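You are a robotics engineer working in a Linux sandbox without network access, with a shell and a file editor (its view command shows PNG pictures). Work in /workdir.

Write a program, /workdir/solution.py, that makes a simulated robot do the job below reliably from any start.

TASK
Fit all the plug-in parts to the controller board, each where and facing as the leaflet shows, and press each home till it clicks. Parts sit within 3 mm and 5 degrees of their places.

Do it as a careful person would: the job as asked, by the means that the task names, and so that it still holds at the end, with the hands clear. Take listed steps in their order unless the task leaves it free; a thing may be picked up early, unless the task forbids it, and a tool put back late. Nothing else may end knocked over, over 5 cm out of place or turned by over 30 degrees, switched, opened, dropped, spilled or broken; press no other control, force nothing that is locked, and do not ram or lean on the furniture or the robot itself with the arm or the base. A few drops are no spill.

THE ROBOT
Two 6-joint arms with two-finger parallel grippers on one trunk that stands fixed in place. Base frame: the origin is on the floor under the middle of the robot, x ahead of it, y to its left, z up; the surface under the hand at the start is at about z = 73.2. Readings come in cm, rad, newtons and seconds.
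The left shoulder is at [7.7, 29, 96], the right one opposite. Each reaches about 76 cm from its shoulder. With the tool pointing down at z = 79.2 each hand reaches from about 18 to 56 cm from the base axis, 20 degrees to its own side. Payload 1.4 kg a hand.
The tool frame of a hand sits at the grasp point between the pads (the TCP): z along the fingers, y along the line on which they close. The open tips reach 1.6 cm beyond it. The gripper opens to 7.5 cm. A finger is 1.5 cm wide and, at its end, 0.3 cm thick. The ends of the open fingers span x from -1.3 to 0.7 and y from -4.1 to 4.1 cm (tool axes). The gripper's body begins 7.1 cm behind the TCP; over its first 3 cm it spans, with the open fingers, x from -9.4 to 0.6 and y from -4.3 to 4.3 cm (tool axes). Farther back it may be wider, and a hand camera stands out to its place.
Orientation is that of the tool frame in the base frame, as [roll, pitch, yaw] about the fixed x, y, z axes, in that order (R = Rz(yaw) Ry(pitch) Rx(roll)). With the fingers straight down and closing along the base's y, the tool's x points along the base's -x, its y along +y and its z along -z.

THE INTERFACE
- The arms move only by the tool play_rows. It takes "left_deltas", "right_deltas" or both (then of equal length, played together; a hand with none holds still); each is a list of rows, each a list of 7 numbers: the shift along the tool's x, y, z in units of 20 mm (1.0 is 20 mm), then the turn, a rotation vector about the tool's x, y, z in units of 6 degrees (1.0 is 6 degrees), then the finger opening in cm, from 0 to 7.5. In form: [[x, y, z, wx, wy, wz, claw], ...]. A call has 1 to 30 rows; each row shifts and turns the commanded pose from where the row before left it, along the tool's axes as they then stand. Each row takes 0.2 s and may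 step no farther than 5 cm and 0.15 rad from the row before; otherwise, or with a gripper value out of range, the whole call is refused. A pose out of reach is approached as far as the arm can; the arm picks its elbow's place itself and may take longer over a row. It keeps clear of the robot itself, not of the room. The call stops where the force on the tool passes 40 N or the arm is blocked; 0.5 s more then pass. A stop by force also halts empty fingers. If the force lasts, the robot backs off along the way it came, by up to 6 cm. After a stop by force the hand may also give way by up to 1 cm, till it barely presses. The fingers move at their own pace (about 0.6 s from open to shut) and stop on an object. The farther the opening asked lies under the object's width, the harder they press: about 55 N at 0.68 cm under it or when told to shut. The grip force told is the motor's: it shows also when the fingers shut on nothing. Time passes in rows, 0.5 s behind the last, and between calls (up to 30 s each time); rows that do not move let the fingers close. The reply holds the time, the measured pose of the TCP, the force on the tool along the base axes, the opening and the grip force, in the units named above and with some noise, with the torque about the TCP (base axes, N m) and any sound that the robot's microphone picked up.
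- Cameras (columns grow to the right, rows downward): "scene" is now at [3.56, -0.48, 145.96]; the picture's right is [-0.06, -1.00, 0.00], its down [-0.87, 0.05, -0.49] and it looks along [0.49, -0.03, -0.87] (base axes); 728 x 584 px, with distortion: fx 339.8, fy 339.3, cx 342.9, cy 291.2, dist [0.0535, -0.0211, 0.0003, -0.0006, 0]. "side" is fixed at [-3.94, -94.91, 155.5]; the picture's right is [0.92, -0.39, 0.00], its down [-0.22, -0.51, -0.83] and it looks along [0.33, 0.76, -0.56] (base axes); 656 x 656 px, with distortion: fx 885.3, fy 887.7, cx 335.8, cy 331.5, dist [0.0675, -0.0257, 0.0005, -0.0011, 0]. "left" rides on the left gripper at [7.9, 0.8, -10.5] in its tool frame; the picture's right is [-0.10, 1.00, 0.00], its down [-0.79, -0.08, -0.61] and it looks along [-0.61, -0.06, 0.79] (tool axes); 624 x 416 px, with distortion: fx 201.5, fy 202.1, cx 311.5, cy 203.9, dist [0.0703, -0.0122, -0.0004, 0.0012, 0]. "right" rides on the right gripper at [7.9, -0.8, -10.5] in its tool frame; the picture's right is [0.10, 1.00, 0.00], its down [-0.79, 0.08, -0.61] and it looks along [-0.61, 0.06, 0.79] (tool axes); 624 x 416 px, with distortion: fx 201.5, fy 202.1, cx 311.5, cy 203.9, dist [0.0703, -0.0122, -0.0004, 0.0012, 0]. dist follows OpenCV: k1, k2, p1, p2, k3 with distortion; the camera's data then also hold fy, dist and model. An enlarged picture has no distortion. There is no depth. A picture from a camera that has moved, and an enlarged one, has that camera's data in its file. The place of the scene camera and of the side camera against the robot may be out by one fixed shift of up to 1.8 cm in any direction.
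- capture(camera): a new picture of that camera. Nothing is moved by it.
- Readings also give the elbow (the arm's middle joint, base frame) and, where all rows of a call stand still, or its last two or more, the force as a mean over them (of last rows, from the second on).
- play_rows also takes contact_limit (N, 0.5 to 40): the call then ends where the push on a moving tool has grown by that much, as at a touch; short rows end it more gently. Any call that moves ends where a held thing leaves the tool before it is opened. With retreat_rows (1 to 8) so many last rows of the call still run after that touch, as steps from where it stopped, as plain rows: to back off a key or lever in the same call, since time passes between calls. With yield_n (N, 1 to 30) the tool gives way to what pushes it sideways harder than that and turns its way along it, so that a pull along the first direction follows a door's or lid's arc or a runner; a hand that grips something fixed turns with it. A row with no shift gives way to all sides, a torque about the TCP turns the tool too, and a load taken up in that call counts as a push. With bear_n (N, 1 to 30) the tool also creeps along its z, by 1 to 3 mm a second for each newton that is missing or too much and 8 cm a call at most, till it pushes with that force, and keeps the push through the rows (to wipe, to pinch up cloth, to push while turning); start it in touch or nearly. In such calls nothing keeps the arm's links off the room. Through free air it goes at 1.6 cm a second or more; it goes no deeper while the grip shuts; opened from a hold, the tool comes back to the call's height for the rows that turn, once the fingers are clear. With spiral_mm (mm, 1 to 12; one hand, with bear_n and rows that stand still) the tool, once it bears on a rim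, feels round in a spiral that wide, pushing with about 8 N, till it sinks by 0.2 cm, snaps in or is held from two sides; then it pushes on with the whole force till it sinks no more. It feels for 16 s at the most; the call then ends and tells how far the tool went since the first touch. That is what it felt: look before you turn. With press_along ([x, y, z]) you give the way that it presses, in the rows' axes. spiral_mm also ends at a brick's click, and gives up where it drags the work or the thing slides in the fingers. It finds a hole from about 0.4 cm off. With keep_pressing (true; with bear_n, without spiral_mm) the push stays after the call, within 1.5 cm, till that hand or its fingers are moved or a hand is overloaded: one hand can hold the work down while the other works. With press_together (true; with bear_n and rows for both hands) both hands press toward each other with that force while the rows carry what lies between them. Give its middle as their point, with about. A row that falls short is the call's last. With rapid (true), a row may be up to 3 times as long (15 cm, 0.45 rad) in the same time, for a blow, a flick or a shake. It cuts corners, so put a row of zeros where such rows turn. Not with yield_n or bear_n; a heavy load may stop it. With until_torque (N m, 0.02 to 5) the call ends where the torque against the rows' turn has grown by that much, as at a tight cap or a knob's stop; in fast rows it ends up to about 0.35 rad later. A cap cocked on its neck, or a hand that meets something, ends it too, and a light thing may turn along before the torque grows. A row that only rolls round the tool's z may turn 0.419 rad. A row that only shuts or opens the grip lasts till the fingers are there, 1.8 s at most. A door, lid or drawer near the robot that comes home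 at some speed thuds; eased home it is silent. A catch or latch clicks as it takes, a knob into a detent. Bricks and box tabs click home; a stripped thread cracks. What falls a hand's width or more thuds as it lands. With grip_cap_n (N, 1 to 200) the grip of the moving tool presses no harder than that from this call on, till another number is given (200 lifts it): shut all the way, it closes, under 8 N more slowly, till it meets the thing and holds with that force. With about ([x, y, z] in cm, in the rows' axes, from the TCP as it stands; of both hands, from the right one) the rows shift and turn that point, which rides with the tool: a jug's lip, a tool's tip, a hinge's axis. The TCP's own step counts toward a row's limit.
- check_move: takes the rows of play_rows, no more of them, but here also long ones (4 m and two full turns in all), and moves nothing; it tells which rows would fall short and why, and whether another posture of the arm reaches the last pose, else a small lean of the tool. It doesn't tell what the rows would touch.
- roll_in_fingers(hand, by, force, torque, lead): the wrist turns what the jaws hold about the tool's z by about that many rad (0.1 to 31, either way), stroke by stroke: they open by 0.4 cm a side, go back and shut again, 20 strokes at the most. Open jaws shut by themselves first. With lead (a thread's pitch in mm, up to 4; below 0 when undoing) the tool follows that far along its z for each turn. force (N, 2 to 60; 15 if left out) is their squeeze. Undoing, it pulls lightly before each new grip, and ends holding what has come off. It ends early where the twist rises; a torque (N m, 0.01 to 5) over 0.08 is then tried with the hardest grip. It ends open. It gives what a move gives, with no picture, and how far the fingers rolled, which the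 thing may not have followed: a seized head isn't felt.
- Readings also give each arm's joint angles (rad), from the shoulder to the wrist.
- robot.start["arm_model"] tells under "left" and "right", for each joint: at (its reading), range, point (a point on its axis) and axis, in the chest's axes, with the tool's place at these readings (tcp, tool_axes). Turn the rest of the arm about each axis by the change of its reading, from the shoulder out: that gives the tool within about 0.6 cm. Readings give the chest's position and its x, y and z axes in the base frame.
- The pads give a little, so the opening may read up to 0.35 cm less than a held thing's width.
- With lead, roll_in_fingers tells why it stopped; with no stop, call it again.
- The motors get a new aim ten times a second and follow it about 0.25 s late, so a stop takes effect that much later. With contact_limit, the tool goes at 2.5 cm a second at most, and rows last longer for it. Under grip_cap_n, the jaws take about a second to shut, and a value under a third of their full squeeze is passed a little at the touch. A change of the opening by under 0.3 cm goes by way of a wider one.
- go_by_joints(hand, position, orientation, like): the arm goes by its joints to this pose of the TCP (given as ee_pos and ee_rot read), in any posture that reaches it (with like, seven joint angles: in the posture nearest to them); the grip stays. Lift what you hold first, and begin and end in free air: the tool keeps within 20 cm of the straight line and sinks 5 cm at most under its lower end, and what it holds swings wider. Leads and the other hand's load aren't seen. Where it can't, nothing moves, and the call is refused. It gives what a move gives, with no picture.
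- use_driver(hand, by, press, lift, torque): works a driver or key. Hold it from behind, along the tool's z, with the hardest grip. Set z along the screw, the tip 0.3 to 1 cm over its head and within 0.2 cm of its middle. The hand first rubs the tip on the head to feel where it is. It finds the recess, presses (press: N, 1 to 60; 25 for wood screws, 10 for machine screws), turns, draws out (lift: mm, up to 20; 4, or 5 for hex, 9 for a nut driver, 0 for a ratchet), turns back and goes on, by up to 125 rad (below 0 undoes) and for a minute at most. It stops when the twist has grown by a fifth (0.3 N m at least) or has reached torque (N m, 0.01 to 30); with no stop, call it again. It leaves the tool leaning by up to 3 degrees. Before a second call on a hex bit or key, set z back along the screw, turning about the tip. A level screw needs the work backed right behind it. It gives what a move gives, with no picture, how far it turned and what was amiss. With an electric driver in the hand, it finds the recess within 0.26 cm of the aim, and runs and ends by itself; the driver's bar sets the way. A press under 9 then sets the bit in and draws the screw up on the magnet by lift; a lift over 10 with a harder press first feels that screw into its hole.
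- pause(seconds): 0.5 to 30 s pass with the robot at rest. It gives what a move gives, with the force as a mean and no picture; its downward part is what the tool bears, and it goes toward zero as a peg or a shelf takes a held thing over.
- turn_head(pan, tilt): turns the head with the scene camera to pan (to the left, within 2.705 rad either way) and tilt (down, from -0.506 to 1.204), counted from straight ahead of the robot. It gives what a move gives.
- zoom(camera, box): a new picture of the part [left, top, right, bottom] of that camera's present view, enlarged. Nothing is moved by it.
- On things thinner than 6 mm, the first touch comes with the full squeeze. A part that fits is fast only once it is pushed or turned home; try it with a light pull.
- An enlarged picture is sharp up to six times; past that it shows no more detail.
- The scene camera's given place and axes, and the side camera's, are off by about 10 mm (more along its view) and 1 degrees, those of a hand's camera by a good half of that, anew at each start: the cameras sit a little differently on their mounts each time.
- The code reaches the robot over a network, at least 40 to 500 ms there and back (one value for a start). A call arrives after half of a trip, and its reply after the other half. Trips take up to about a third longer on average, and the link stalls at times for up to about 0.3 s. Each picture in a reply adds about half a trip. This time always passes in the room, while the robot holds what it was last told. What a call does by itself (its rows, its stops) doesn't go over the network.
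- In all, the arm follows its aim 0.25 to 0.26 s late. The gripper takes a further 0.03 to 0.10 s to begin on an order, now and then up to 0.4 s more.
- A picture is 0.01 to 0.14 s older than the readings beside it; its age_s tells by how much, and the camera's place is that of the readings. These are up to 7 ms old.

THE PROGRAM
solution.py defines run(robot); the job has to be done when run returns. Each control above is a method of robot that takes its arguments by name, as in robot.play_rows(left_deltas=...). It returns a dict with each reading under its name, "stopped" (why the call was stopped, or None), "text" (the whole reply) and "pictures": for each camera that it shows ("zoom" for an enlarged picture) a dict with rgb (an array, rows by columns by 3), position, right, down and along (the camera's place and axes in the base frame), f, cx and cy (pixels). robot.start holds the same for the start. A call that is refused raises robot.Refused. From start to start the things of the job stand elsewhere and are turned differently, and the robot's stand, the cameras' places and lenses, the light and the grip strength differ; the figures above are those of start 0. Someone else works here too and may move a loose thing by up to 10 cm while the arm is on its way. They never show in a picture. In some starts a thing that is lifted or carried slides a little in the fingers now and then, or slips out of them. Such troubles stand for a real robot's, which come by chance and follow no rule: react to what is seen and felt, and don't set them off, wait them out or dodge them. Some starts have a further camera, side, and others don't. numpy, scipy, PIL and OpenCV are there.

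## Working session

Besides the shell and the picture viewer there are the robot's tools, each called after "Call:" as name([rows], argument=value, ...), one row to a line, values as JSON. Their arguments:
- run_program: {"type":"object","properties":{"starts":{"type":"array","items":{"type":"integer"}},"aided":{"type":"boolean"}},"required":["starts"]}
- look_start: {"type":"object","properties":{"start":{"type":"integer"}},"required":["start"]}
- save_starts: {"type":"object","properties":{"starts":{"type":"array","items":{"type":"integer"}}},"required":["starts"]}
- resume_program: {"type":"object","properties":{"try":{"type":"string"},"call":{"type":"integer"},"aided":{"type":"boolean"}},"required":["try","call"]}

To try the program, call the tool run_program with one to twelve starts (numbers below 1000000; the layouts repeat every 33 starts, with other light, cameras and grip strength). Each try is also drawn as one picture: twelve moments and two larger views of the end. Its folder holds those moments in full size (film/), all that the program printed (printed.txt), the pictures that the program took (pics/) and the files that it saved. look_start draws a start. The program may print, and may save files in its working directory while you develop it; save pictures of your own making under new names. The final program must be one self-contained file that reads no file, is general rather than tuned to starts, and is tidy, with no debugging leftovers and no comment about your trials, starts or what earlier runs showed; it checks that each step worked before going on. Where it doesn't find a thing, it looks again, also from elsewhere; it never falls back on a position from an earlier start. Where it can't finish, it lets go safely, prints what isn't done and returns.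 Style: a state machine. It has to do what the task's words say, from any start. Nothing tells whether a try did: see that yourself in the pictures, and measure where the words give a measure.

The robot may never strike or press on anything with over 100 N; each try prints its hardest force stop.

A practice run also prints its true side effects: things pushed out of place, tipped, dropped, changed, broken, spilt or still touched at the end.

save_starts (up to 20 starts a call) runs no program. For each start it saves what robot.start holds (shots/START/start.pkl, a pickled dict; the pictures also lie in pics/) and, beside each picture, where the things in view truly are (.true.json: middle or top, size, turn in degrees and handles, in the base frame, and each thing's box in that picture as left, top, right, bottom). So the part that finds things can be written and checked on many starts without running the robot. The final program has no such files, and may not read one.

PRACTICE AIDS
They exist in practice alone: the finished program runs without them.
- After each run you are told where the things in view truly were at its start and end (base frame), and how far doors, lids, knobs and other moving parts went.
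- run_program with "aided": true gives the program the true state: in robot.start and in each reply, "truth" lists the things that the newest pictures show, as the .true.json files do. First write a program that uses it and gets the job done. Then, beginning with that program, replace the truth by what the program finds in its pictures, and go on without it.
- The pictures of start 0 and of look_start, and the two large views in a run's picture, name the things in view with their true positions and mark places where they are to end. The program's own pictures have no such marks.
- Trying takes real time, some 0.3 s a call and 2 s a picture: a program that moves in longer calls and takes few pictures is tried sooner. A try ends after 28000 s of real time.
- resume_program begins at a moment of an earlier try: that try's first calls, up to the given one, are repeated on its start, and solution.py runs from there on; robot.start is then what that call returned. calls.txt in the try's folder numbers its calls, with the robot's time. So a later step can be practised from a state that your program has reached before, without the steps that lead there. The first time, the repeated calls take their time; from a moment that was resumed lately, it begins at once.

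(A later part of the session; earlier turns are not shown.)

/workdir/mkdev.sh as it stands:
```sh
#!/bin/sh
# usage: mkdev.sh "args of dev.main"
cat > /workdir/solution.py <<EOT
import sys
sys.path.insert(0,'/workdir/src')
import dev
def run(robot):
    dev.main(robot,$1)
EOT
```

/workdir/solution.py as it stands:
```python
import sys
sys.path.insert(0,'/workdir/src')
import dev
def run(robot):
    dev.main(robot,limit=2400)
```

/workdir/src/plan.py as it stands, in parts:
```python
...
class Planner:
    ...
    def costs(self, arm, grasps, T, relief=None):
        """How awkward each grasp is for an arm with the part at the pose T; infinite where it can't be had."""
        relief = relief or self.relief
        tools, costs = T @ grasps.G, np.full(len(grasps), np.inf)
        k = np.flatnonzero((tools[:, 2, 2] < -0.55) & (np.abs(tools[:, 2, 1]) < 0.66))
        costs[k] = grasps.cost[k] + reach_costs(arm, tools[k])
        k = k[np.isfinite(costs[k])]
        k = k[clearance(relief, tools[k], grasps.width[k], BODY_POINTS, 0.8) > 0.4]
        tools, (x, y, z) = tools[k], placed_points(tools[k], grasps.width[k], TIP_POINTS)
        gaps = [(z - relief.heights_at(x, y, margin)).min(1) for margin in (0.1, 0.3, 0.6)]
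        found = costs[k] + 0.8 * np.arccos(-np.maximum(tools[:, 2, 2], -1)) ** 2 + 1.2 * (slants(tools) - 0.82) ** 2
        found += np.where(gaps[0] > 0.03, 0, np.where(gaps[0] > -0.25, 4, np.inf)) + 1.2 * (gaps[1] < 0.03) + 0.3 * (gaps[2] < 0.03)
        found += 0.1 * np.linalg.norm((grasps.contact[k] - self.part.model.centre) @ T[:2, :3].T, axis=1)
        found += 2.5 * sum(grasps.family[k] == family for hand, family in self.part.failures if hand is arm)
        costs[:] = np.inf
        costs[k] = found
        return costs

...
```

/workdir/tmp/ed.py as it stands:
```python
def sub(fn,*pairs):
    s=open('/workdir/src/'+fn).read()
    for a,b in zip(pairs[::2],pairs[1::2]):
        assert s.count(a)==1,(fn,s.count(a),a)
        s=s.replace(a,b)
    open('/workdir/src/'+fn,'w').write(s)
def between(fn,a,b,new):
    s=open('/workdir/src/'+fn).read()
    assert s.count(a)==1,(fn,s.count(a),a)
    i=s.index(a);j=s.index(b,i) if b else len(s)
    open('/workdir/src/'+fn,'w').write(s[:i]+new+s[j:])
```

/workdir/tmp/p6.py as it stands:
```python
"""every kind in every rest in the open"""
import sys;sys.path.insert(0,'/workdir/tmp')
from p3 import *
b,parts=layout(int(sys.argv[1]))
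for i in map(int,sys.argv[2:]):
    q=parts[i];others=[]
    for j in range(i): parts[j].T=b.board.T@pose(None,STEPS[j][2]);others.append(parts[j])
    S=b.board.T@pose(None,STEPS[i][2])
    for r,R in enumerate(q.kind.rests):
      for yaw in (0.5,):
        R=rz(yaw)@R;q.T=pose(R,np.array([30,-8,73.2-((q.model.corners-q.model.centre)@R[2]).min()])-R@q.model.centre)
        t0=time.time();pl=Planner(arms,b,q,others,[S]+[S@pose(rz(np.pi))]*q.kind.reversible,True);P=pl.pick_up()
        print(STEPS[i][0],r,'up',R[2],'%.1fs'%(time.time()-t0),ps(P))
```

```bash
cd /workdir/tmp; cat > e10.py <<'E'
from ed import *
sub('plan.py',"found += np.where(gaps[0] > 0.03, 0, np.where(gaps[0] > -0.25, 4, np.inf)) + 1.2 * (gaps[1] < 0.03) + 0.3 * (gaps[2] < 0.03)",
"found += np.where(gaps[0] > -0.03, 0, np.where(gaps[0] > -0.25, 4, np.inf)) + 1.2 * (gaps[1] < -0.03) + 0.3 * (gaps[2] < -0.03)")
E
python e10.py; python p8.py 0.5 | head -5; python p6.py 27 10 11 | grep -v ' 0 up'; python p6.py 27 0 4 5 6 7 9 12
```

```text
6.7 right x-90- tip[0.0, -0.2, 0.7] c1.09 y+15- tip[0.0, 0.0, 1.6] c0.57 before 1.3 after 1.2 gap 0.36 room 3.8 awk 0.2 sight 1.00
6.7 right x-90- tip[0.0, -0.2, 0.7] c1.09 y-15+ tip[-0.0, 0.0, 1.6] c0.57 before 1.3 after 1.2 gap 0.36 room 3.8 awk 0.2 sight 1.00
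6.8 left x-90- tip[0.0, -0.2, 0.7] c1.09 y-15+ tip[-0.0, 0.0, 1.6] c0.57 before 1.4 after 1.2 gap 0.36 room 3.8 awk 0.2 sight 1.00
6.9 left x-90- tip[0.0, -0.2, 0.7] c1.09 y+15- tip[0.0, 0.0, 1.6] c0.57 before 1.4 after 1.2 gap 0.36 room 3.8 awk 0.3 sight 1.00
7.8 right x-105- tip[0.0, -0.0, 0.8] c1.86 y+15- tip[0.0, 0.0, 1.6] c0.57 before 2.4 after 1.2 gap 0.36 room 3.4 awk 0.2 sight 1.00
10 A 1 up [0. 1. 0.] 0.6s 6.7 r x-90- tip[0.0, -0.2, 0.7] c1.09 pass > y+15- tip[0.0, 0.0, 1.6] c0.57 gap 0.36 3.8 [37. -0.] z0.9
10 A 2 up [ 0. -1.  0.] 0.6s 6.8 l x+90+ tip[0.0, 0.2, 0.7] c1.09 pass > y+15- tip[0.0, 0.0, 1.6] c0.57 gap 0.36 3.8 [37.  1.] z0.7
10 A 3 up [ 0.  0. -1.] 2.6s 6.0 l y-165+ tip[1.4, 0.0, 1.3] c0.57 pass > y-15+ tip[-0.7, 0.0, 1.3] c0.49 gap 0.62 4.0 [37.  1.] z0.1
10 A 4 up [-1.  0.  0.] 0.8s 5.5 l y-90+ tip[-0.4, 0.0, 1.2] c0.43 pass > y+0+ tip[0.8, 0.0, 1.2] c0.52 gap 0.67 2.2 [31.  1.] z0.6
10 A 5 up [1. 0. 0.] 0.9s 5.1 l y+105- tip[0.4, 0.0, 1.0] c0.45 pass > y-15+ tip[-1.0, 0.0, 1.1] c0.46 gap 0.72 2.4 [37.  1.] z0.8
30 A 1 up [0. 1. 0.] 0.6s 6.9 l x-90- tip[0.0, -0.2, 0.7] c1.09 pass > y+15- tip[0.0, 0.0, 1.6] c0.57 gap 0.36 3.8 [31.  0.] z0.8
30 A 2 up [ 0. -1.  0.] 0.7s 6.8 l x+90+ tip[0.0, 0.2, 0.7] c1.09 pass > y+15- tip[0.0, 0.0, 1.6] c0.57 gap 0.36 3.8 [37.  1.] z0.7
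30 A 3 up [ 0.  0. -1.] 2.7s 6.0 l y-165+ tip[1.4, 0.0, 1.3] c0.57 pass > y-15+ tip[-0.7, 0.0, 1.3] c0.49 gap 0.62 4.0 [37.  1.] z0.1
30 A 4 up [-1.  0.  0.] 0.8s 5.5 l y-90- tip[-0.5, 0.0, 1.0] c0.64 pass > y+15- tip[1.0, 0.0, 1.1] c0.46 gap 0.63 3.3 [37.  0.] z0.8
30 A 5 up [1. 0. 0.] 0.9s 5.1 l y+105- tip[0.4, 0.0, 1.0] c0.45 pass > y-15+ tip[-1.0, 0.0, 1.1] c0.46 gap 0.72 2.4 [37.  1.] z0.8
X 0 up [0. 0. 1.] 0.5s 2.3 l y+0- tip[-0.2, 0.0, 1.2] c0.28 fit
X 1 up [-1.  0. -0.] 1.0s 7.0 r y-90+ tip[0.6, 0.0, 1.8] c0.23 put [32. -4.] z-0.0
X 2 up [ 1.   0.  -0.3] 1.0s 4.9 r y+105+ tip[-0.5, 0.0, 0.6] c0.51 pass > x+15- tip[0.1, 0.2, 1.7] c0.38 gap 0.61 3.8 [37. -1.] z0.7
X 3 up [-0.  -1.  -0.2] 1.1s 4.8 r x+105- tip[0.0, 0.2, 0.2] c0.54 pass > x+15- tip[0.1, 0.5, 1.7] c0.47 gap 0.69 3.6 [37. -1.] z0.4
X 4 up [-0.   1.  -0.2] 1.1s 4.7 r x-120+ tip[0.0, -0.1, 0.6] c0.48 pass > x+15- tip[0.1, -0.3, 1.7] c0.42 gap 0.73 4.7 [37. -1.] z0.6
X 5 up [ 0.  0. -1.] 1.6s 5.2 r x+165- tip[0.0, 0.5, 0.9] c0.49 pass > y-15+ tip[0.1, 0.0, 1.7] c0.40 gap 0.70 4.0 [37. -1.] z0.1
CPU 0 up [0. 0. 1.] 0.3s 1.2 l y+0+ tip[-0.3, 0.0, 1.1] c0.28 fit
CPU 1 up [ 0.  0. -1.] 1.3s 5.2 r x+165- tip[0.0, 0.5, 1.3] c0.74 pass > y-15+ tip[0.2, 0.0, 1.2] c0.38 gap 1.36 3.3 [37. -1.] z0.1
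CPU 2 up [ 0.   1.  -0.3] 0.7s 5.1 r x-105- tip[0.0, -0.2, 1.5] c0.89 pass > y-15+ tip[0.2, 0.0, 1.2] c0.38 gap 1.09 2.6 [32. -0.] z0.7
CPU 3 up [ 0.  -1.  -0.3] 0.6s 4.9 r x+120- tip[0.0, 0.0, 1.4] c0.93 pass > y-15+ tip[0.2, 0.0, 1.2] c0.38 gap 1.09 2.6 [37. -1.] z0.5
CPU 4 up [1.  0.  0.3] 0.8s 4.8 r y+75+ tip[0.8, 0.0, 0.3] c0.45 pass > y-15+ tip[-0.6, 0.0, 1.2] c0.37 gap 0.75 3.1 [31. -0.] z0.9
CPU 5 up [-1.   0.   0.3] 0.8s 5.2 l y-75- tip[-0.8, 0.0, 0.3] c0.45 pass > y+15- tip[-0.2, 0.0, 1.4] c0.57 gap 0.69 2.3 [37.  0.] z0.9
HEAT 0 up [0. 0. 1.] 0.3s 0.8 r x+15- tip[0.0, -0.0, 2.2] c0.16 fit
HEAT 1 up [-1.  0.  0.] 1.0s 4.2 l y-90- tip[0.6, 0.0, 1.1] c0.24 pass > x+15- tip[0.0, 0.3, 2.5] c0.21 gap 0.83 4.3 [38.  1.] z0.8
HEAT 2 up [1. 0. 0.] 0.9s 4.3 l y+90+ tip[-0.6, 0.0, 1.1] c0.24 pass > x+15- tip[0.0, 0.3, 2.5] c0.21 gap 0.83 4.3 [32.  1.] z0.8
HEAT 3 up [ 0. -1.  0.] 0.8s 4.2 r x+105- tip[0.0, 0.1, 1.0] c0.26 pass > x+15- tip[0.0, 0.3, 2.5] c0.21 gap 0.71 3.6 [36. -1.] z0.4
HEAT 4 up [0. 1. 0.] 1.4s 4.3 l x-90- tip[0.0, -0.2, 1.1] c0.24 pass > x+15- tip[0.0, 0.3, 2.5] c0.21 gap 0.70 3.5 [38.  1.] z0.7
HEAT 5 up [ 0.  0. -1.] 2.3s 4.6 r x+165- tip[0.0, 0.5, 1.8] c0.16 pass > y-15+ tip[-0.0, 0.0, 2.5] c0.21 gap 0.71 4.2 [37. -2.] z0.1
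CARD 0 up [0. 0. 1.] 0.2s 3.2 r x+0- tip[0.0, -0.0, 1.8] c0.83 fit
CARD 1 up [0. 1. 0.] 0.3s 7.2 l x-90- tip[0.0, -0.1, 0.3] c1.30 pass > x+15- tip[0.0, 0.3, 2.0] c0.89 gap 0.99 3.7 [38.  1.] z0.7
CARD 2 up [ 0. -1.  0.] 0.4s 7.7 l x+90+ tip[0.0, 0.1, 0.3] c1.30 pass > x+0- tip[0.0, -0.0, 1.8] c0.83 gap 0.96 3.3 [38.  1.] z0.4
CARD 3 up [-1.  0.  0.] 0.5s 6.1 l y-75- tip[0.0, 0.0, -0.3] c0.42 pass > x+0- tip[0.0, -0.0, 1.8] c0.83 gap 0.89 4.0 [32.  0.] z0.9
CARD 4 up [1. 0. 0.] 0.5s 6.0 l y+90+ tip[-0.2, 0.0, 0.3] c0.22 pass > x+0- tip[0.0, -0.0, 1.8] c0.83 gap 0.92 4.7 [38.  1.] z0.6
CARD 5 up [ 0.  0. -1.] 0.8s 6.3 l y-165+ tip[0.6, 0.0, 1.2] c0.16 pass > x+0- tip[0.0, -0.0, 1.8] c0.83 gap 0.74 4.4 [31.  2.] z0.1
POWER 0 up [0. 0. 1.] 0.2s 0.8 l y+0+ tip[-0.1, 0.0, 1.0] c0.17 fit
POWER 1 up [ 0. -1.  0.] 1.0s 5.3 r x+90+ tip[0.0, 0.6, 0.6] c0.49 pass > y-15+ tip[0.3, 0.0, 1.7] c0.57 gap 0.52 4.1 [37. -1.] z0.8
POWER 2 up [0. 1. 0.] 1.0s 5.4 r x-90- tip[0.0, -0.6, 0.8] c0.31 pass > y+0+ tip[-0.1, 0.0, 1.5] c0.39 gap 0.35 4.0 [31. -0.] z0.8
POWER 3 up [ 0.  0. -1.] 3.3s 5.5 r y-165+ tip[1.5, 0.0, 1.4] c0.57 pass > y-15+ tip[-0.7, 0.0, 1.5] c0.45 gap 0.71 4.1 [37. -1.] z0.0
POWER 4 up [0.  0.8 0.6] 0.6s 4.4 l x+0- tip[0.0, 0.9, 1.0] c0.71 fit
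POWER 5 up [-1.  0.  0.] 0.8s 5.1 l y-90- tip[-0.3, 0.0, 1.1] c0.42 pass > y+15- tip[1.0, 0.0, 1.2] c0.44 gap 0.61 3.3 [37.  0.] z0.8
POWER 6 up [1. 0. 0.] 0.9s 5.0 r y+90+ tip[0.5, 0.0, 1.1] c0.63 pass > y+0+ tip[-1.5, 0.0, 1.0] c0.46 gap 0.72 3.3 [37. -1.] z0.7
FAN 0 up [0. 0. 1.] 0.2s 0.9 r x+15- tip[0.0, -0.0, 1.2] c0.22 fit
FAN 1 up [1. 0. 0.] 0.9s 5.8 l y+90+ tip[-0.5, 0.0, 0.6] c0.65 pass > x+15- tip[0.0, 0.2, 1.7] c0.60 gap 0.41 4.1 [32.  0.] z0.8
FAN 2 up [-1.  0.  0.] 0.9s 5.7 l y-90- tip[0.5, 0.0, 0.6] c0.65 pass > x+15- tip[0.0, 0.2, 1.7] c0.60 gap 0.41 4.1 [37.  0.] z0.8
FAN 3 up [ 0. -1.  0.] 1.0s 5.9 r x+105- tip[0.0, -0.4, 1.4] c0.59 pass > x+15- tip[0.0, 1.0, 1.2] c0.64 gap 0.67 1.6 [37. -1.] z0.4
FAN 4 up [0. 1. 0.] 1.0s 5.6 r x-105+ tip[0.0, 0.4, 1.2] c0.78 pass > x+15- tip[0.0, -0.8, 1.2] c0.50 gap 0.58 2.3 [37. -1.] z0.8
FAN 5 up [ 0.  0. -1.] 3.3s 6.0 r x+150+ tip[0.0, 0.3, 1.0] c0.85 pass > y+0+ tip[-0.1, 0.0, 1.5] c0.48 gap 0.60 3.4 [37. -1.] z0.2
FAN 6 up [0.  0.8 0.6] 0.8s 4.8 r x-45+ tip[0.0, -0.2, 0.4] c0.16 put [32.  5.] z1.0
posts 0 up [0. 0. 1.] 0.8s 3.8 r y+15+ tip[0.7, 0.0, 3.3] c0.24 fit
posts 1 up [ 0.  0. -1.] 0.8s 6.7 l y+180- tip[-1.6, 0.0, 4.0] c0.20 pass > y+15+ tip[0.7, 0.0, 3.7] c0.54 gap 0.82 4.1 [31.  2.] z-0.1
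posts 2 up [0.  0.9 0.5] 0.5s 7.5 r z+180+ tip[-0.8, 0.6, 3.4] c0.16 pass > y+15+ tip[1.3, 0.0, 3.5] c0.25 gap 0.93 2.2 [31. -1.] z0.9
posts 3 up [ 0.  -0.9  0.5] 0.5s 7.5 r z+0+ tip[0.8, -0.6, 3.4] c0.16 pass > y-15- tip[-1.3, 0.0, 3.5] c0.25 gap 0.93 2.2 [31. -1.] z0.8
posts 4 up [ 0.   1.  -0.2] 0.8s 6.7 l z+165+ tip[-4.3, 0.8, 3.4] c0.19 pass > y+15- tip[1.5, 0.0, 3.5] c0.34 gap 2.30 2.4 [39. -0.] z0.5
posts 5 up [ 0.  -1.  -0.2] 0.8s 6.7 l z-15+ tip[4.3, -0.8, 3.4] c0.19 pass > y-15+ tip[-1.5, 0.0, 3.5] c0.34 gap 2.30 2.4 [39. -0.] z0.4
posts 6 up [0. 1. 0.] 0.9s 6.5 l z-165- tip[-2.1, 0.8, 3.4] c0.16 pass > y+15+ tip[0.7, 0.0, 3.7] c0.54 gap 0.76 2.5 [38.  1.] z0.5
posts 7 up [ 0. -1.  0.] 1.0s 6.5 l z+15- tip[2.1, -0.8, 3.4] c0.16 pass > y-15- tip[-0.7, 0.0, 3.7] c0.54 gap 0.76 2.5 [38.  1.] z0.7
posts 8 up [-1.  0.  0.] 1.1s 6.3 l y-90+ tip[-3.2, 0.0, 3.9] c0.24 pass > y+15- tip[1.5, 0.0, 3.5] c0.34 gap 3.19 3.0 [37.  1.] z0.8
posts 9 up [1. 0. 0.] 1.1s 6.2 l y+90- tip[3.2, 0.0, 3.9] c0.24 pass > y-15+ tip[-1.5, 0.0, 3.5] c0.34 gap 3.19 3.0 [37.  1.] z0.8
```

```bash
cd /workdir; ./mkdev.sh "skip=[0,1,2,3,4,5,7,8,9],limit=900"; cat lg.sh
```

```text
#!/bin/sh
# lg.sh RUN from to
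awk -v a=${2:-0} -v b=${3:-99999} '/^\[[0-9]+ t/{n=substr($1,2)+0} n>=a&&n<=b' /workdir/runs/$1*/printed.txt | sed "s/,* *\"[a-z]* joints allow a turn about the tool's z of\": \[[^]]*\]//; s/out of reach, approached as far as the arm can//" | grep -v 'extra {}' | grep -v ' choose' | cut -c1-${4:-170}
```

Call:
run_program(starts=[27], aided=true)

```text
start 27: the program ran to its end; ended at 674 s after 486 calls; force stops 0; side effects: none; picture: runs/032_start27/film.png
truly, at the start (base frame, cm): stepper driver middle [51.9, 13.8, 74.3], turned 131.0 degrees; stepper driver middle [29.1, 27.4, 74.3], turned -157.0 degrees; stepper driver middle [59.6, 19.4, 74.3], turned -125.0 degrees; stepper driver middle [60.5, 10.2, 74.3], turned -80.0 degrees; processor module middle [33.9, 14.8, 74.1], turned 29.0 degrees; relay middle [35.4, -4.1, 74.9], turned 49.0 degrees; memory card middle [54.8, 28.0, 75.0], turned -90.0 degrees; terminal plug middle [59.9, -5.7, 74.2], turned 78.0 degrees; terminal plug middle [60.2, -12.6, 74.2], turned -50.0 degrees; terminal plug middle [35.0, -32.1, 74.2], turned -116.0 degrees; flat fuse middle [60.5, -20.7, 73.4], turned -108.0 degrees; flat fuse middle [40.3, -39.8, 73.4], turned 21.0 degrees; fan bridge middle [60.3, -32.3, 75.2], turned 69.0 degrees; nozzle pack middle [47.5, 44.5, 74.1], turned -170.0 degrees
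truly, at the end (base frame, cm): stepper driver middle [51.9, 13.8, 74.3], turned 131.0 degrees; stepper driver middle [29.1, 27.4, 74.3], turned -157.0 degrees; stepper driver middle [59.6, 19.4, 74.3], turned -125.0 degrees; stepper driver middle [60.5, 10.2, 74.3], turned -80.0 degrees; processor module middle [33.9, 14.8, 74.1], turned 29.0 degrees; relay middle [35.4, -4.1, 74.9], turned 49.0 degrees; memory card middle [47.1, -6.8, 76.8], turned -89.0 degrees; terminal plug middle [59.9, -5.7, 74.2], turned 78.0 degrees; terminal plug middle [60.2, -12.6, 74.2], turned -50.0 degrees; terminal plug middle [35.0, -32.1, 74.2], turned -116.0 degrees; flat fuse middle [42.9, -4.0, 76.4], turned -90.0 degrees; flat fuse middle [42.9, -7.4, 76.4], turned 90.0 degrees; fan bridge middle [51.1, -1.0, 77.6], turned 90.0 degrees; teal spares box right lid wing middle [36.8, 64.5, 73.3], turned to 0.0 degrees (shut 90.0, open 0.0); nozzle pack middle [47.5, 44.5, 74.1], turned -170.0 degrees; scrap tray middle [50.5, -51.0, 74.6], turned -90.0 degrees
truly, parts that move: teal spares box right lid wing turns from 90 (shut) to 0 (open) degrees: 0 at the start, 0 to 0 on the way, 0 at the end; teal spares box lid flap turns from 90 (shut) to 0 (open) degrees: 0 at the start, 0 to 0 on the way, 0 at the end
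13 -0.08  0.18]
[431 t602 r432] grasp bridge
[432 t604 r433] lift bridge
[433 t606 r434] inspect bridge
   #434 hold 0.60 w1.23 [ 0.4  0.2 -0.1] [ 0.25  0.01 -0.27]
[434 t606 r435] decide bridge
   next 6.3 l z+0+ tip[-3.69, -0.18, 3.41] pass > y+15- tip[1.51, 0.0, 3.34] gap 0.74 1.9 [30.  1. 85.]
[434 t606 r435] meet bridge
   #436 hold 0.60 w1.21 [0.3 0.1 0.3] [-0.    0.01  0.  ]
   #437 check every row is in reach
[438 t616 r444] take bridge
   #439 passed 0.83 [-0.  -0.8 -0.8] [-0.03 -0.12 -0.01]
   reach 1 calls [0.11 0.07 0.07]
   #441 passed 0.71 [-0.3 -0.2 -0.3] [ 0.07 -0.    0.14]
   reach 3 calls [-0.06 -0.03 -0.  ]
[445 t623 r451] hand_over bridge
[449 t632 r456] inspect bridge
   #450 hold 0.78 w3.89 [-0.3 -0.  -0.6] [-0.15  0.    0.15]
[450 t632 r457] decide bridge
   next 2.2 r y+15- tip[1.6, 0.0, 3.44] fit
[450 t632 r457] align bridge
   #452 hold 0.78 w3.89 [-0.1  0.   0. ] [ 0.04 -0.01 -0.03]
   #452 board 0.70 [-0.1 -0.  -0.1] [-0.01  0.08  0.15]
      off [ 0.18 -0.2   1.49] [-0.4 -0.6  0.2] F [-8. -4. -1.] e -0.06 true-raw [-0.09 -0.03 -0.01] e~0.02
[452 t637 r461] set_on bridge
   reach 3 calls [ 0.01 -0.04  0.11]
   creep False 6
   #464 hold 0.78 w3.89 [ 0.3 -0.5 -0. ] [ 0.01 -0.   -0.02]
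   #464 board 0.71 [ 0.  -0.  -0.1] [-0.07 -0.01 -0.11]
      TOUCH 0.00 [ 0.18 -0.46 -0.  ] [-0.5 -0.  -0.3] F [-4. -1.  5.] e -0.08 true-raw [-0.1   0.03 -0.  ] e~0.01
   reach 1 calls [ 0.07 -0.02  0.08]
   creep False 6
   #475 hold 0.78 w3.89 [-0.1 -0.   0. ] [-0.   -0.    0.01]
   #475 board 0.72 [-0. -0.  0.] [ 0.05 -0.02  0.06]
      TOUCH 0.83 [ 0.07  0.03 -0.14] [-0.4 -0.2 -0.2] F [0. 0. 4.] e -0.08 true-raw [-0.09 -0.06  0.03] e~-0.05
[475 t660 r477] press bridge
   push -14.0 [ 3.  2. 10.] z 80.85 
   #477 play_rows STOP None HEARD snap
   push -19.0 [-2. -0. 14.] z 80.35 snap
   push -1.0 [5. 4. 3.] z 80.39 snap
[481 t668 r482] verify bridge
   #482 board 0.69 [ 0.1 -0.  -0.1] [-0.25  0.09 -0.12]
Fitted the bridge (posts).
[482 t668 r483] choose 
[482 t668 r483] finish bridge
Not done: the blue driver (X).
Not done: the blue driver (Y).
Not done: the blue driver (Z).
Not done: the purple driver (E).
Not done: the processor (CPU).
Not done: the relay (HEAT).
Not done: the green plug (POWER).
Not done: the orange plug (BED).
Not done: the grey plug (FAN).



real 485 cpu 55 sim 674 calls 483 {'go_by_joints': 3, 'turn_head': 1, 'zoom': 68, 'play_rows': 358, 'check_move': 1} fitted [6, 10, 11, 12] ["408:the bridge doesn't find its socket"]
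```

```bash
cd /workdir; ./lg.sh 032 30 431 | grep -v 'creep\| board '
```

```text
[31 t58 r43] find_parts 
    blue driver [30.3 26.6 74.3] tilt 1 yaw -158 score 1.26
    blue driver [52.8 12.4 74.3] tilt 3 yaw 130 score 1.13
    blue driver [60.6 17.8 74.3] tilt 1 yaw -126 score 1.36
    purple driver [61.2  8.6 74.3] tilt 0 yaw -81 score 1.28
    processor [34.9 13.9 74. ] tilt 1 yaw 28 score 1.52
    relay [35.9 -5.1 74.8] tilt 0 yaw 48 score 1.49
    card [55.9 26.4 75.1] tilt 0 yaw -93 score 1.27
    green plug [60.3 -7.3 74.2] tilt 1 yaw 77 score 1.66
    orange plug [ 60.5 -14.2  74.2] tilt 1 yaw -52 score 1.37
    grey plug [ 34.8 -33.1  74.2] tilt 0 yaw -118 score 1.52
    red fuse [ 60.5 -22.3  73.3] tilt 87 yaw 71 score 1.55
    green fuse [ 39.9 -41.   73.3] tilt 88 yaw -158 score 1.75
    bridge [ 60.  -33.8  75.1] tilt 3 yaw 68 score 1.35
[31 t58 r54] approach card
   plan 6.1 l x+30- tip[0.0, 0.46, 2.12] fit
   #33 locate 1.15 [-0.5 -0.7  0.9] [ 0.6  -0.08 -0.54]
   plan 6.2 l x+30- tip[0.0, 0.46, 2.12] fit
[33 t74 r60] straddle card
   reach 1 calls [-0.07  0.04 -0.04]
   reach 1 calls [-0.02  0.    0.09]
[35 t78 r61] grasp card
[36 t80 r62] lift card
[37 t81 r64] inspect card
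   #38 hold 0.82 w2.29 [ 0.4  1.8 -0.3] [ 0.03 -0.02 -0.09]
[38 t81 r64] decide card
   next 5.8 l x+30- tip[-0.02, 0.87, 2.02] fit
[38 t81 r64] align card
   #40 hold 0.82 w2.29 [ 0.1  1.1 -0.3] [-0.05 -0.01  0.08]
      off [ 0.06 -0.18  1.59] [-1.  -0.3 -0.2] F [-4.  5.  0.] e -0.06 true-raw [0.05 0.01 0.04] e~-0.08
[40 t86 r68] set_on card
   reach 1 calls [-0.05  0.1   0.15]
   #50 hold 0.82 w2.29 [ 0.1 -0.4 -0.2] [ 0.01  0.01 -0.02]
      TOUCH 0.52 [-0.1  -0.13  0.01] [ 0.2 -0.   0.1] F [ 3. -3.  6.] e -0.14 true-raw [-0.    0.01  0.05] e~-0.11
[50 t96 r75] press card
   push -14.0 [-2.  1. 12.] z 79.99 
   push -19.0 [-2.  1. 17.] z 80.01 
   #53 play_rows STOP stopped in row 3 (left hand): the arm was blocked; the commanded pose is now the measured  HEARD snap
   push -24.0 [ 1. -1.  2.] z 78.47 snap
   push -1.0 [ 2. -2. -1.] z 78.53 snap
[57 t106 r80] verify card
Fitted the card (CARD).
[58 t106 r81] approach red fuse
   plan 11.2 r x+60+ tip[0.0, -0.11, 1.02] put [32.  5. 73.]
   #62 locate 1.54 [-0.1  1.6 -0.5] [ 0.24 -0.34 -0.31]
   plan 11.2 r x+60+ tip[0.0, -0.11, 1.02] put [32.  5. 73.]
[62 t117 r87] straddle red fuse
   reach 5 calls [-1.98  0.7  -1.11]
[67 t125 r90] nestle red fuse
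   #70 extra {'right hand ': "row 1 (row 1: the arm can't take that pose from this posture; short by 1.1 cm and 0.0 rad)"}
   #77 near 0.95 dz -0.17
      tip [-0.17 -0.02  1.64] slid [-0.12  0.04  0.1 ]
   reach 3 calls [0.11 0.03 0.28]
   #83 near 0.80 dz -0.10
      tip [ 0.04 -0.04  1.  ] slid [-0.14  0.04  0.08]
[84 t142 r98] grasp red fuse
[85 t143 r99] lift red fuse
[86 t145 r100] inspect red fuse
   #87 hold 0.85 w1.78 [-0.   1.4  0.2] [-0.07 -0.02  0.03]
[87 t145 r101] decide red fuse
   next 12.9 r x+60+ tip[0.02, 0.07, 1.01] pass > y+15- tip[0.03, 0.0, 1.57] gap 0.15 1.5 [32. -0. 85.]
[87 t145 r101] meet red fuse
   #89 hold 0.85 w1.78 [-0.   0.2 -0.1] [-0.02 -0.01  0.02]
   #90 check left hand would fall short: row 18, 19 (row 18: the arm would meet the other arm; short by 0.6 cm and 0.0 rad; no clear 
[90 t149 r105] meet_otherwise red fuse
[90 t149 r105] decide red fuse
   next 14.6 r x+60+ tip[0.03, 0.06, 1.04] pass > y-15+ tip[-0.03, 0.0, 1.57] gap 0.10 1.4 [38. -0. 85.]
[90 t149 r105] meet red fuse
   #92 hold 0.85 w1.78 [-0.  -0.1 -0.1] [-0. -0.  0.]
   #93 check every row is in reach
[94 t157 r110] take red fuse
   #95 passed 0.68 [-0.4 -0.4 -0.8] [-0.02  0.14  0.07]
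   reach 2 calls [-0.03 -0.06  0.12]
   #98 passed 0.64 [-0.1 -0.2 -0.9] [-0.03  0.02  0.04]
   #100 extra {'left hand ': 'row 1 (row 1: the arm would meet the other arm; short by 0.7 cm and 0.052 rad)'}
   #101 extra {'left hand ': 'row 1 (row 1: the arm would meet the other arm; short by 1.1 cm and 0.035 rad)'}
   #102 extra {'left hand ': 'row 1 (row 1: the arm would meet the other arm; short by 1.1 cm and 0.035 rad)'}
   reach 4 calls [-0.09 -0.15 -0.48]
   #104 hold 0.85 w1.78 [0.1 0.  0. ] [-0. -0.  0.]
   #105 passed 0.58 [ 0.8 -0.3 -0.2] [-0.04 -0.27  0.  ]
   reach 5 calls [0.65 0.7  0.68]
   #111 passed 0.28 [ 0.  -0.2  0.1] [-0.02 -0.04  0.01]
   #113 hold 0.85 w1.78 [-0.  -0.  -0.1] [-0.  0.  0.]
   #114 passed 0.32 [ 0.5 -0.4  0. ] [-0.05 -0.23 -0.03]
   #116 hold 0.85 w1.78 [0. 0. 0.] [ 0. -0. -0.]
[116 t176 r126] meet_otherwise red fuse
[118 t182 r129] decide red fuse
   next 15.0 r x+60+ tip[0.03, 0.05, 1.04] put [32.  5. 73.]
[118 t182 r129] put_down red fuse
[123 t191 r135] approach red fuse
   plan 6.9 r x+90+ tip[0.0, 0.16, 0.72] pass > y+15- tip[0.03, 0.0, 1.57] gap 0.36 3.8 [38. -0. 86.]
   #125 locate 1.36 [-0.8  0.3  3.6] [0.18 0.41 0.01]
   plan 6.9 r x+90+ tip[0.0, 0.16, 0.72] pass > y+15- tip[0.03, 0.0, 1.57] gap 0.36 3.8 [38. -0. 86.]
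[125 t195 r139] straddle red fuse
   reach 1 calls [ 0.09 -0.2   0.19]
[126 t198 r140] nestle red fuse
   #131 near 0.91 dz 0.30
      tip [-0.09  0.12  0.4 ] slid [ 0.05 -0.18  0.3 ]
   reach 1 calls [-0.04 -0.13  0.15]
   #138 near 0.93 dz 0.29
      tip [0.12 0.12 0.64] slid [ 0.04 -0.15  0.24]
[139 t210 r146] grasp red fuse
[140 t211 r147] lift red fuse
[141 t213 r148] inspect red fuse
   #142 hold 0.87 w1.70 [ 0.3  0.  -0. ] [-0.15  0.01  0.2 ]
[142 t213 r148] decide red fuse
   next 5.5 r x+90+ tip[-0.0, 0.0, 0.71] pass > y+15- tip[-0.28, 0.0, 1.57] gap 0.38 3.8 [38. -0. 86.]
[142 t213 r148] meet red fuse
   #144 hold 0.87 w1.70 [ 0.1 -0.2 -0. ] [-0.02  0.    0.03]
   #145 check every row is in reach
[146 t223 r155] take red fuse
   #147 passed 0.71 [-0.5  0.6  0.5] [0.28 0.08 0.01]
   reach 3 calls [0.06 0.04 0.07]
   #151 passed 0.82 [ 0.2 -0.1  0.1] [-0.06 -0.08 -0.04]
   reach 1 calls [-0.02  0.14 -0.01]
[153 t230 r160] hand_over red fuse
[157 t239 r166] inspect red fuse
   #158 hold 0.89 w0.38 [-0.1 -0.3  0.1] [0.1  0.02 0.06]
[158 t239 r167] decide red fuse
   next 1.3 l y+15- tip[-0.3, 0.03, 1.51] fit
[158 t239 r167] align red fuse
   #160 hold 0.89 w0.38 [0.1 0.2 0.1] [-0.01  0.    0.  ]
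      off [ 0.34 -0.42  1.63] [0.1 0.  0.2] F [ 0. -0.  2.] e -0.06 true-raw [-0.09 -0.01 -0.07] e~0.11
[160 t245 r172] set_on red fuse
   reach 1 calls [0.11 0.13 0.07]
   #166 hold 0.74 w0.38 [-0.2  0.   0.1] [-0.  0. -0.]
      TOUCH 0.83 [-0.05 -0.01 -0.  ] [0.1 0.3 0.5] F [ 2. -0.  4.] e 0.02 true-raw [-0.18 -0.03 -0.1 ] e~0.14
[166 t251 r176] press red fuse
   push -14.0 [-1.  1. 10.] z 79.06 
   #168 play_rows STOP None HEARD snap
   push -19.0 [-3.  2. 15.] z 78.71 snap
   push -1.0 [-4.  2.  0.] z 78.59 snap
[172 t258 r180] verify red fuse
Fitted the red fuse (10 A).
[173 t258 r182] approach green fuse
   plan 7.0 r x-90- tip[0.0, -0.16, 0.72] pass > y-15+ tip[-0.03, 0.0, 1.57] gap 0.36 3.8 [32. -0. 85.]
   #176 locate 1.80 [-5.5 -0.8 -1.1] [-0.23 -0.43 -0.41]
   plan 6.9 r x-90- tip[0.0, -0.16, 0.72] pass > y-15+ tip[-0.03, 0.0, 1.57] gap 0.36 3.8 [32. -0. 85.]
[176 t268 r187] straddle green fuse
   reach 1 calls [ 0.06 -0.16  0.18]
[177 t271 r188] nestle green fuse
   #183 near 0.87 dz -0.20
      tip [-0.04 -0.26  0.6 ] slid [-0.06  0.13  0.18]
[184 t277 r191] grasp green fuse
[185 t279 r192] lift green fuse
[186 t281 r193] inspect green fuse
   #187 hold 0.87 w1.75 [-0.7 -0.4 -9.7] [0.05 0.04 0.19]
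[187 t281 r194] decide green fuse
   next 5.5 r x-90- tip[0.09, -0.17, 0.68] pass > y-15+ tip[-0.03, 0.0, 1.35] gap 0.36 3.9 [32. -0. 85.]
[187 t281 r194] meet green fuse
   #189 hold 0.87 w1.75 [-0.3 -0.6  0.5] [-0.02 -0.    0.02]
   #190 check every row is in reach
[191 t290 r199] take green fuse
   #192 passed 0.62 [-0.1  1.2 -0.3] [ 0.17  0.05 -0.03]
   reach 1 calls [-0.02  0.01  0.03]
   #194 passed 0.86 [ 0.   0.8 -0.4] [-0.1   0.05 -0.07]
   reach 2 calls [ 0.02  0.07 -0.08]
[197 t296 r204] hand_over green fuse
[201 t304 r210] inspect green fuse
   #202 hold 0.75 w0.41 [0.2 0.  0.1] [0.03 0.01 0.03]
[202 t304 r211] decide green fuse
   next 1.2 l y-15+ tip[-0.03, -0.02, 1.41] fit
[202 t304 r211] align green fuse
   #204 hold 0.75 w0.41 [ 0.  -0.   0.1] [-0.01  0.    0.01]
      off [0.01 0.46 2.17] [ 1.  -0.8 -0. ] F [-4.  4.  0.] e -0.06 true-raw [ 0.25  0.09 -0.12] e~0.17
[204 t311 r216] set_on green fuse
   reach 3 calls [ 0.17 -0.09  0.22]
   #212 hold 0.75 w0.41 [ 0.1 -0.1 -0. ] [0.03 0.02 0.03]
      TOUCH 0.85 [-0.03  0.03  0.  ] [-0.6 -0.4  0.5] F [ 1. -0.  7.] e -0.02 true-raw [ 0.23  0.09 -0.07] e~0.11
[212 t320 r222] press green fuse
   push -14.0 [-2.  3. 11.] z 78.96 
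   #214 play_rows STOP None HEARD snap
   push -19.0 [-1.  1. 15.] z 78.65 snap
   push -1.0 [-3.  3.  0.] z 78.47 snap
[218 t327 r226] verify green fuse
Fitted the green fuse (30 A).
[219 t327 r228] approach bridge
   plan 6.2 r y-30- tip[-0.67, 0.0, 3.47] fit
   #222 locate 1.46 [-2.6 -2.   0.3] [ 0.03 -0.42 -0.43]
   plan 5.9 r y-30- tip[-0.67, 0.0, 3.63] fit
[222 t339 r233] straddle bridge
   reach 1 calls [-0.1  -0.05  0.23]
   reach 1 calls [-0.07  0.02 -0.04]
[224 t342 r234] grasp bridge
[225 t344 r235] lift bridge
[226 t346 r236] inspect bridge
   #227 hold 0.91 w3.92 [ 0.6  2.  -0.6] [ 0.01 -0.    0.02]
[227 t346 r237] decide bridge
   next 13.6 r y-30- tip[-0.76, -0.02, 3.53] pass > y+180+ tip[1.59, 0.0, 4.0] gap 0.76 3.1 [31.  2. 87.]
[227 t346 r237] meet bridge
   #229 hold 0.76 w3.92 [ 0.1 -0.1  0.1] [-0.01  0.    0.08]
   #230 check every row is in reach
[231 t359 r246] take bridge
   #232 passed 0.87 [ 0.7  0.1 -0.2] [ 0.01 -0.15  0.14]
   reach 4 calls [-0.04  0.09  0.12]
   #237 passed 0.88 [-0.2  0.  -0.1] [-0.08 -0.08  0.04]
   reach 4 calls [ 0.1  -0.07 -0.04]
[242 t370 r255] hand_over bridge
[246 t379 r261] inspect bridge
   #247 hold 0.89 w4.30 [-0.1 -0.   0.9] [-0.01  0.    0.  ]
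[247 t379 r262] decide bridge
   next 6.3 l y+180+ tip[1.66, -0.01, 4.01] pass > y-15+ tip[-0.94, 0.0, 3.34] gap 0.74 3.6 [31.  2. 92.]
[247 t379 r262] meet bridge
   #249 hold 0.89 w4.30 [-0.2  1.  -0.1] [0.02 0.   0.05]
   #250 check every row is in reach
[251 t386 r267] take bridge
   #252 passed 0.76 [-0.4 -0.4 -0.9] [-0.47 -0.25  0.11]
   reach 1 calls [0.02 0.1  0.03]
   #254 passed 0.74 [-0.2  0.4  0.2] [ 0.06 -0.05  0.11]
   reach 4 calls [0.02 0.02 0.06]
[259 t396 r275] hand_over bridge
[263 t406 r281] inspect bridge
   #264 hold 0.44 w3.98 [-1.   9.5 -2.5] [-0.54  0.18 -0.34]
[264 t406 r282] decide bridge
   next 2.2 r y-15+ tip[-1.31, -0.17, 2.72] fit
[264 t406 r282] align bridge
   #266 hold 0.44 w3.94 [ 0.6  0.3 -0.4] [-0.06  0.    0.07]
      off [-0.36  0.5   1.32] [0.5 1.7 0.6] F [ 8.  3. -0.] e -0.06 true-raw [-0.07 -0.08 -0.45] e~0.85
[266 t413 r287] set_on bridge
   reach 4 calls [-0.    0.18 -0.33]
   #279 hold 0.44 w3.93 [-0.2  0.5  0.2] [0.01 0.   0.05]
      TOUCH 0.00 [-0.01  0.26  0.68] [ 0.3  0.7 -0.2] F [1. 2. 4.] e -0.04 true-raw [-0.16 -0.13 -0.62] e~1.22
   reach 3 calls [-0.01  0.16 -0.31]
   #292 hold 0.44 w3.93 [0.1 1.  0.4] [-0.02 -0.    0.02]
      TOUCH 0.00 [0.72 0.3  0.24] [ 0.2  1.5 -0.1] F [2. 2. 5.] e 0.80 true-raw [-0.21 -0.04 -0.6 ] e~1.19
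   reach 4 calls [-0.54  0.32  0.16]
   #306 hold 0.44 w3.92 [-0.1  1.6  0.8] [ 0.01 -0.03  0.05]
      TOUCH 0.00 [0.65 0.32 0.41] [ 0.2  0.5 -0.1] F [2. 1. 6.] e 0.80 true-raw [-0.19 -0.06 -0.55] e~1.16
   reach 4 calls [-0.52  0.27 -0.02]
   #320 hold 0.44 w3.92 [0.2 0.8 0.3] [ 0.02 -0.03  0.12]
      TOUCH 0.00 [0.61 0.31 0.6 ] [0.2 0.6 0.1] F [1. 0. 5.] e 0.80 true-raw [-0.14 -0.04 -0.43] e~0.92
   reach 3 calls [ 0.21  0.09 -0.18]
   #333 hold 0.44 w3.91 [0.1 1.3 0.3] [ 0.1  -0.   -0.01]
      TOUCH 0.00 [-0.16 -0.35  0.54] [-1.   1.3 -0.4] F [-3. -0.  6.] e 0.80 true-raw [-0.09 -0.06 -0.37] e~0.79
   reach 4 calls [0.56 0.09 0.22]
   #347 hold 0.44 w3.89 [0.  0.5 0.2] [ 0.03  0.   -0.03]
      TOUCH 0.00 [-1.5   0.03  0.1 ] [ 0.4  1.1 -0.6] F [1. 1. 4.] e -0.14 true-raw [-0.08 -0.04 -0.4 ] e~0.87
   reach 5 calls [ 1.13  0.28 -0.22]
   #362 hold 0.44 w3.89 [-0.1  0.2  0.2] [-0.06 -0.02  0.09]
      TOUCH 0.00 [-1.39  0.25 -0.12] [ 1.1  2.5 -1. ] F [-1.  0.  3.] e -0.14 true-raw [-0.14 -0.03 -0.37] e~0.77
   reach 5 calls [ 1.14  0.49 -0.06]
   #377 hold 0.44 w3.89 [0.  0.3 0.2] [ 0.03  0.   -0.01]
      TOUCH 0.00 [-1.16  0.51 -0.12] [ 1.1  2.2 -0.8] F [2. 2. 4.] e -0.14 true-raw [-0.06 -0.08 -0.37] e~0.79
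   reach 5 calls [1.05 0.52 0.04]
   #392 hold 0.44 w3.91 [ 0.3  0.1 -0. ] [-0.    0.    0.01]
      TOUCH 0.00 [-1.14  0.46 -0.22] [ 1.   2.7 -0.6] F [5. 4. 8.] e -0.14 true-raw [-0.1  -0.03 -0.37] e~0.77
   reach 5 calls [ 1.06  0.34 -0.07]
   #407 hold 0.44 w3.91 [-0.2  0.9  0.4] [ 0.05 -0.   -0.04]
      TOUCH 0.00 [-1.23  0.38 -0.21] [ 1.2  2.9 -0.5] F [4. 3. 6.] e -0.14 true-raw [-0.11 -0.05 -0.38] e~0.81
TROUBLE the bridge doesn't find its socket
[408 t555 r389] recover bridge
[414 t566 r395] look_around bridge
[424 t570 r405] find_parts bridge
[424 t570 r414] approach bridge
   plan 6.5 l z+0+ tip[-3.85, -0.61, 3.42] pass > y+15- tip[0.94, 0.0, 3.34] gap 0.71 2.0 [30.  1. 85.]
   #426 locate 1.00 [-0.6  1.2 -0.1] [-0.29 -0.16  0.24]
   plan 6.5 l z+0+ tip[-3.85, -0.61, 3.42] pass > y+15- tip[0.94, 0.0, 3.34] gap 0.71 2.0 [30.  1. 85.]
[426 t590 r427] straddle bridge
   reach 1 calls [-0.09  0.13 -0.  ]
   reach 4 calls [ 0.13 -0.08  0.18]
[431 t602 r432] grasp bridge
```

```bash
cd /workdir; cat view.py | head -40; python view.py 032 m.jpg 500 3 247 254 264 r264 279 292
```

```text
"""view.py run out.jpg size cols n1 n2 ... : overlays of hand pictures (prefix r: raw, w: whole)"""
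import sys;sys.path.insert(0,'/workdir/src')
from devlib import *
import job
from job import *
run=glob.glob('/workdir/runs/%s*'%sys.argv[1])[0];size=int(sys.argv[3]);cols=int(sys.argv[4])
L=pickle.load(open(run+'/log.pkl','rb'));log={e['n']:e for e in L['log']}
def picture_of(run,n):
    F=sorted((f for f in glob.glob(run+'/pics/*.png') if not os.path.basename(f).startswith('000')),key=lambda f:int(os.path.basename(f).split('_')[0]))
    calls=[l.split()[:4] for l in open(run+'/calls.txt')]
    ns=[int(c[0].strip('.:')) for c in calls if len(c)>1 and any(w.startswith(('zoom','capture')) for w in c[1:])]
    return load(F[ns.index(n)])
if __name__=='__main__':
    ims=[]
    for a in sys.argv[5:]:
        n=int(a.lstrip('rw'));e=log[n];p=picture_of(run,n);items=[]
        if e['kind']:
            m=KINDS[e['kind']].model
            if 'C2' in e: items.append((m,e['C2']))
            elif e.get('found') is not None: items.append((m,inv(e['camera'])@e['found']))
            elif e.get('got') is not None: items.append((m,e['got']))
            elif e['T'] is not None: items.append((m,inv(e['camera'])@e['T']))
        if 'w' in a or not items: lo=np.zeros(2,int);hi=p.size
        else:
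            uv=p.project(apply(items[0][1],m.outline));c=(uv.min(0)+uv.max(0))/2;h=np.ptp(uv,axis=0).max()*0.85
            lo=np.clip(c-h,0,p.size-60).astype(int);hi=np.clip(c+h,lo+60,p.size).astype(int)
        if 'board' in e: items.append((board_with([STEPS[k] for k in e['fitted']]),e['board']))
        s=size/max(hi-lo)
        im=cv2.resize(p.rgb[lo[1]:hi[1],lo[0]:hi[0],::-1],None,fx=s,fy=s,interpolation=cv2.INTER_CUBIC)
        hulls=gripper_hulls(inv(e['mount']),e['width']);p.blockers=hulls[:1]+hulls[3:]
        if 'r' not in a:
            for k,(m,C) in enumerate(items):
                E=Edges(m,p,C,3);p.blockers.append((m,C))
                for q in (p.project(apply(C,E.P))-lo+.5)*s-.5: cv2.circle(im,(int(q[0]*16),int(q[1]*16)),12,[(0,255,255),(255,0,255)][k],-1,cv2.LINE_AA,4)
        ims.append(im)
    montage(ims,cols,'/workdir/tmp/'+sys.argv[2],sys.argv[5:])
```

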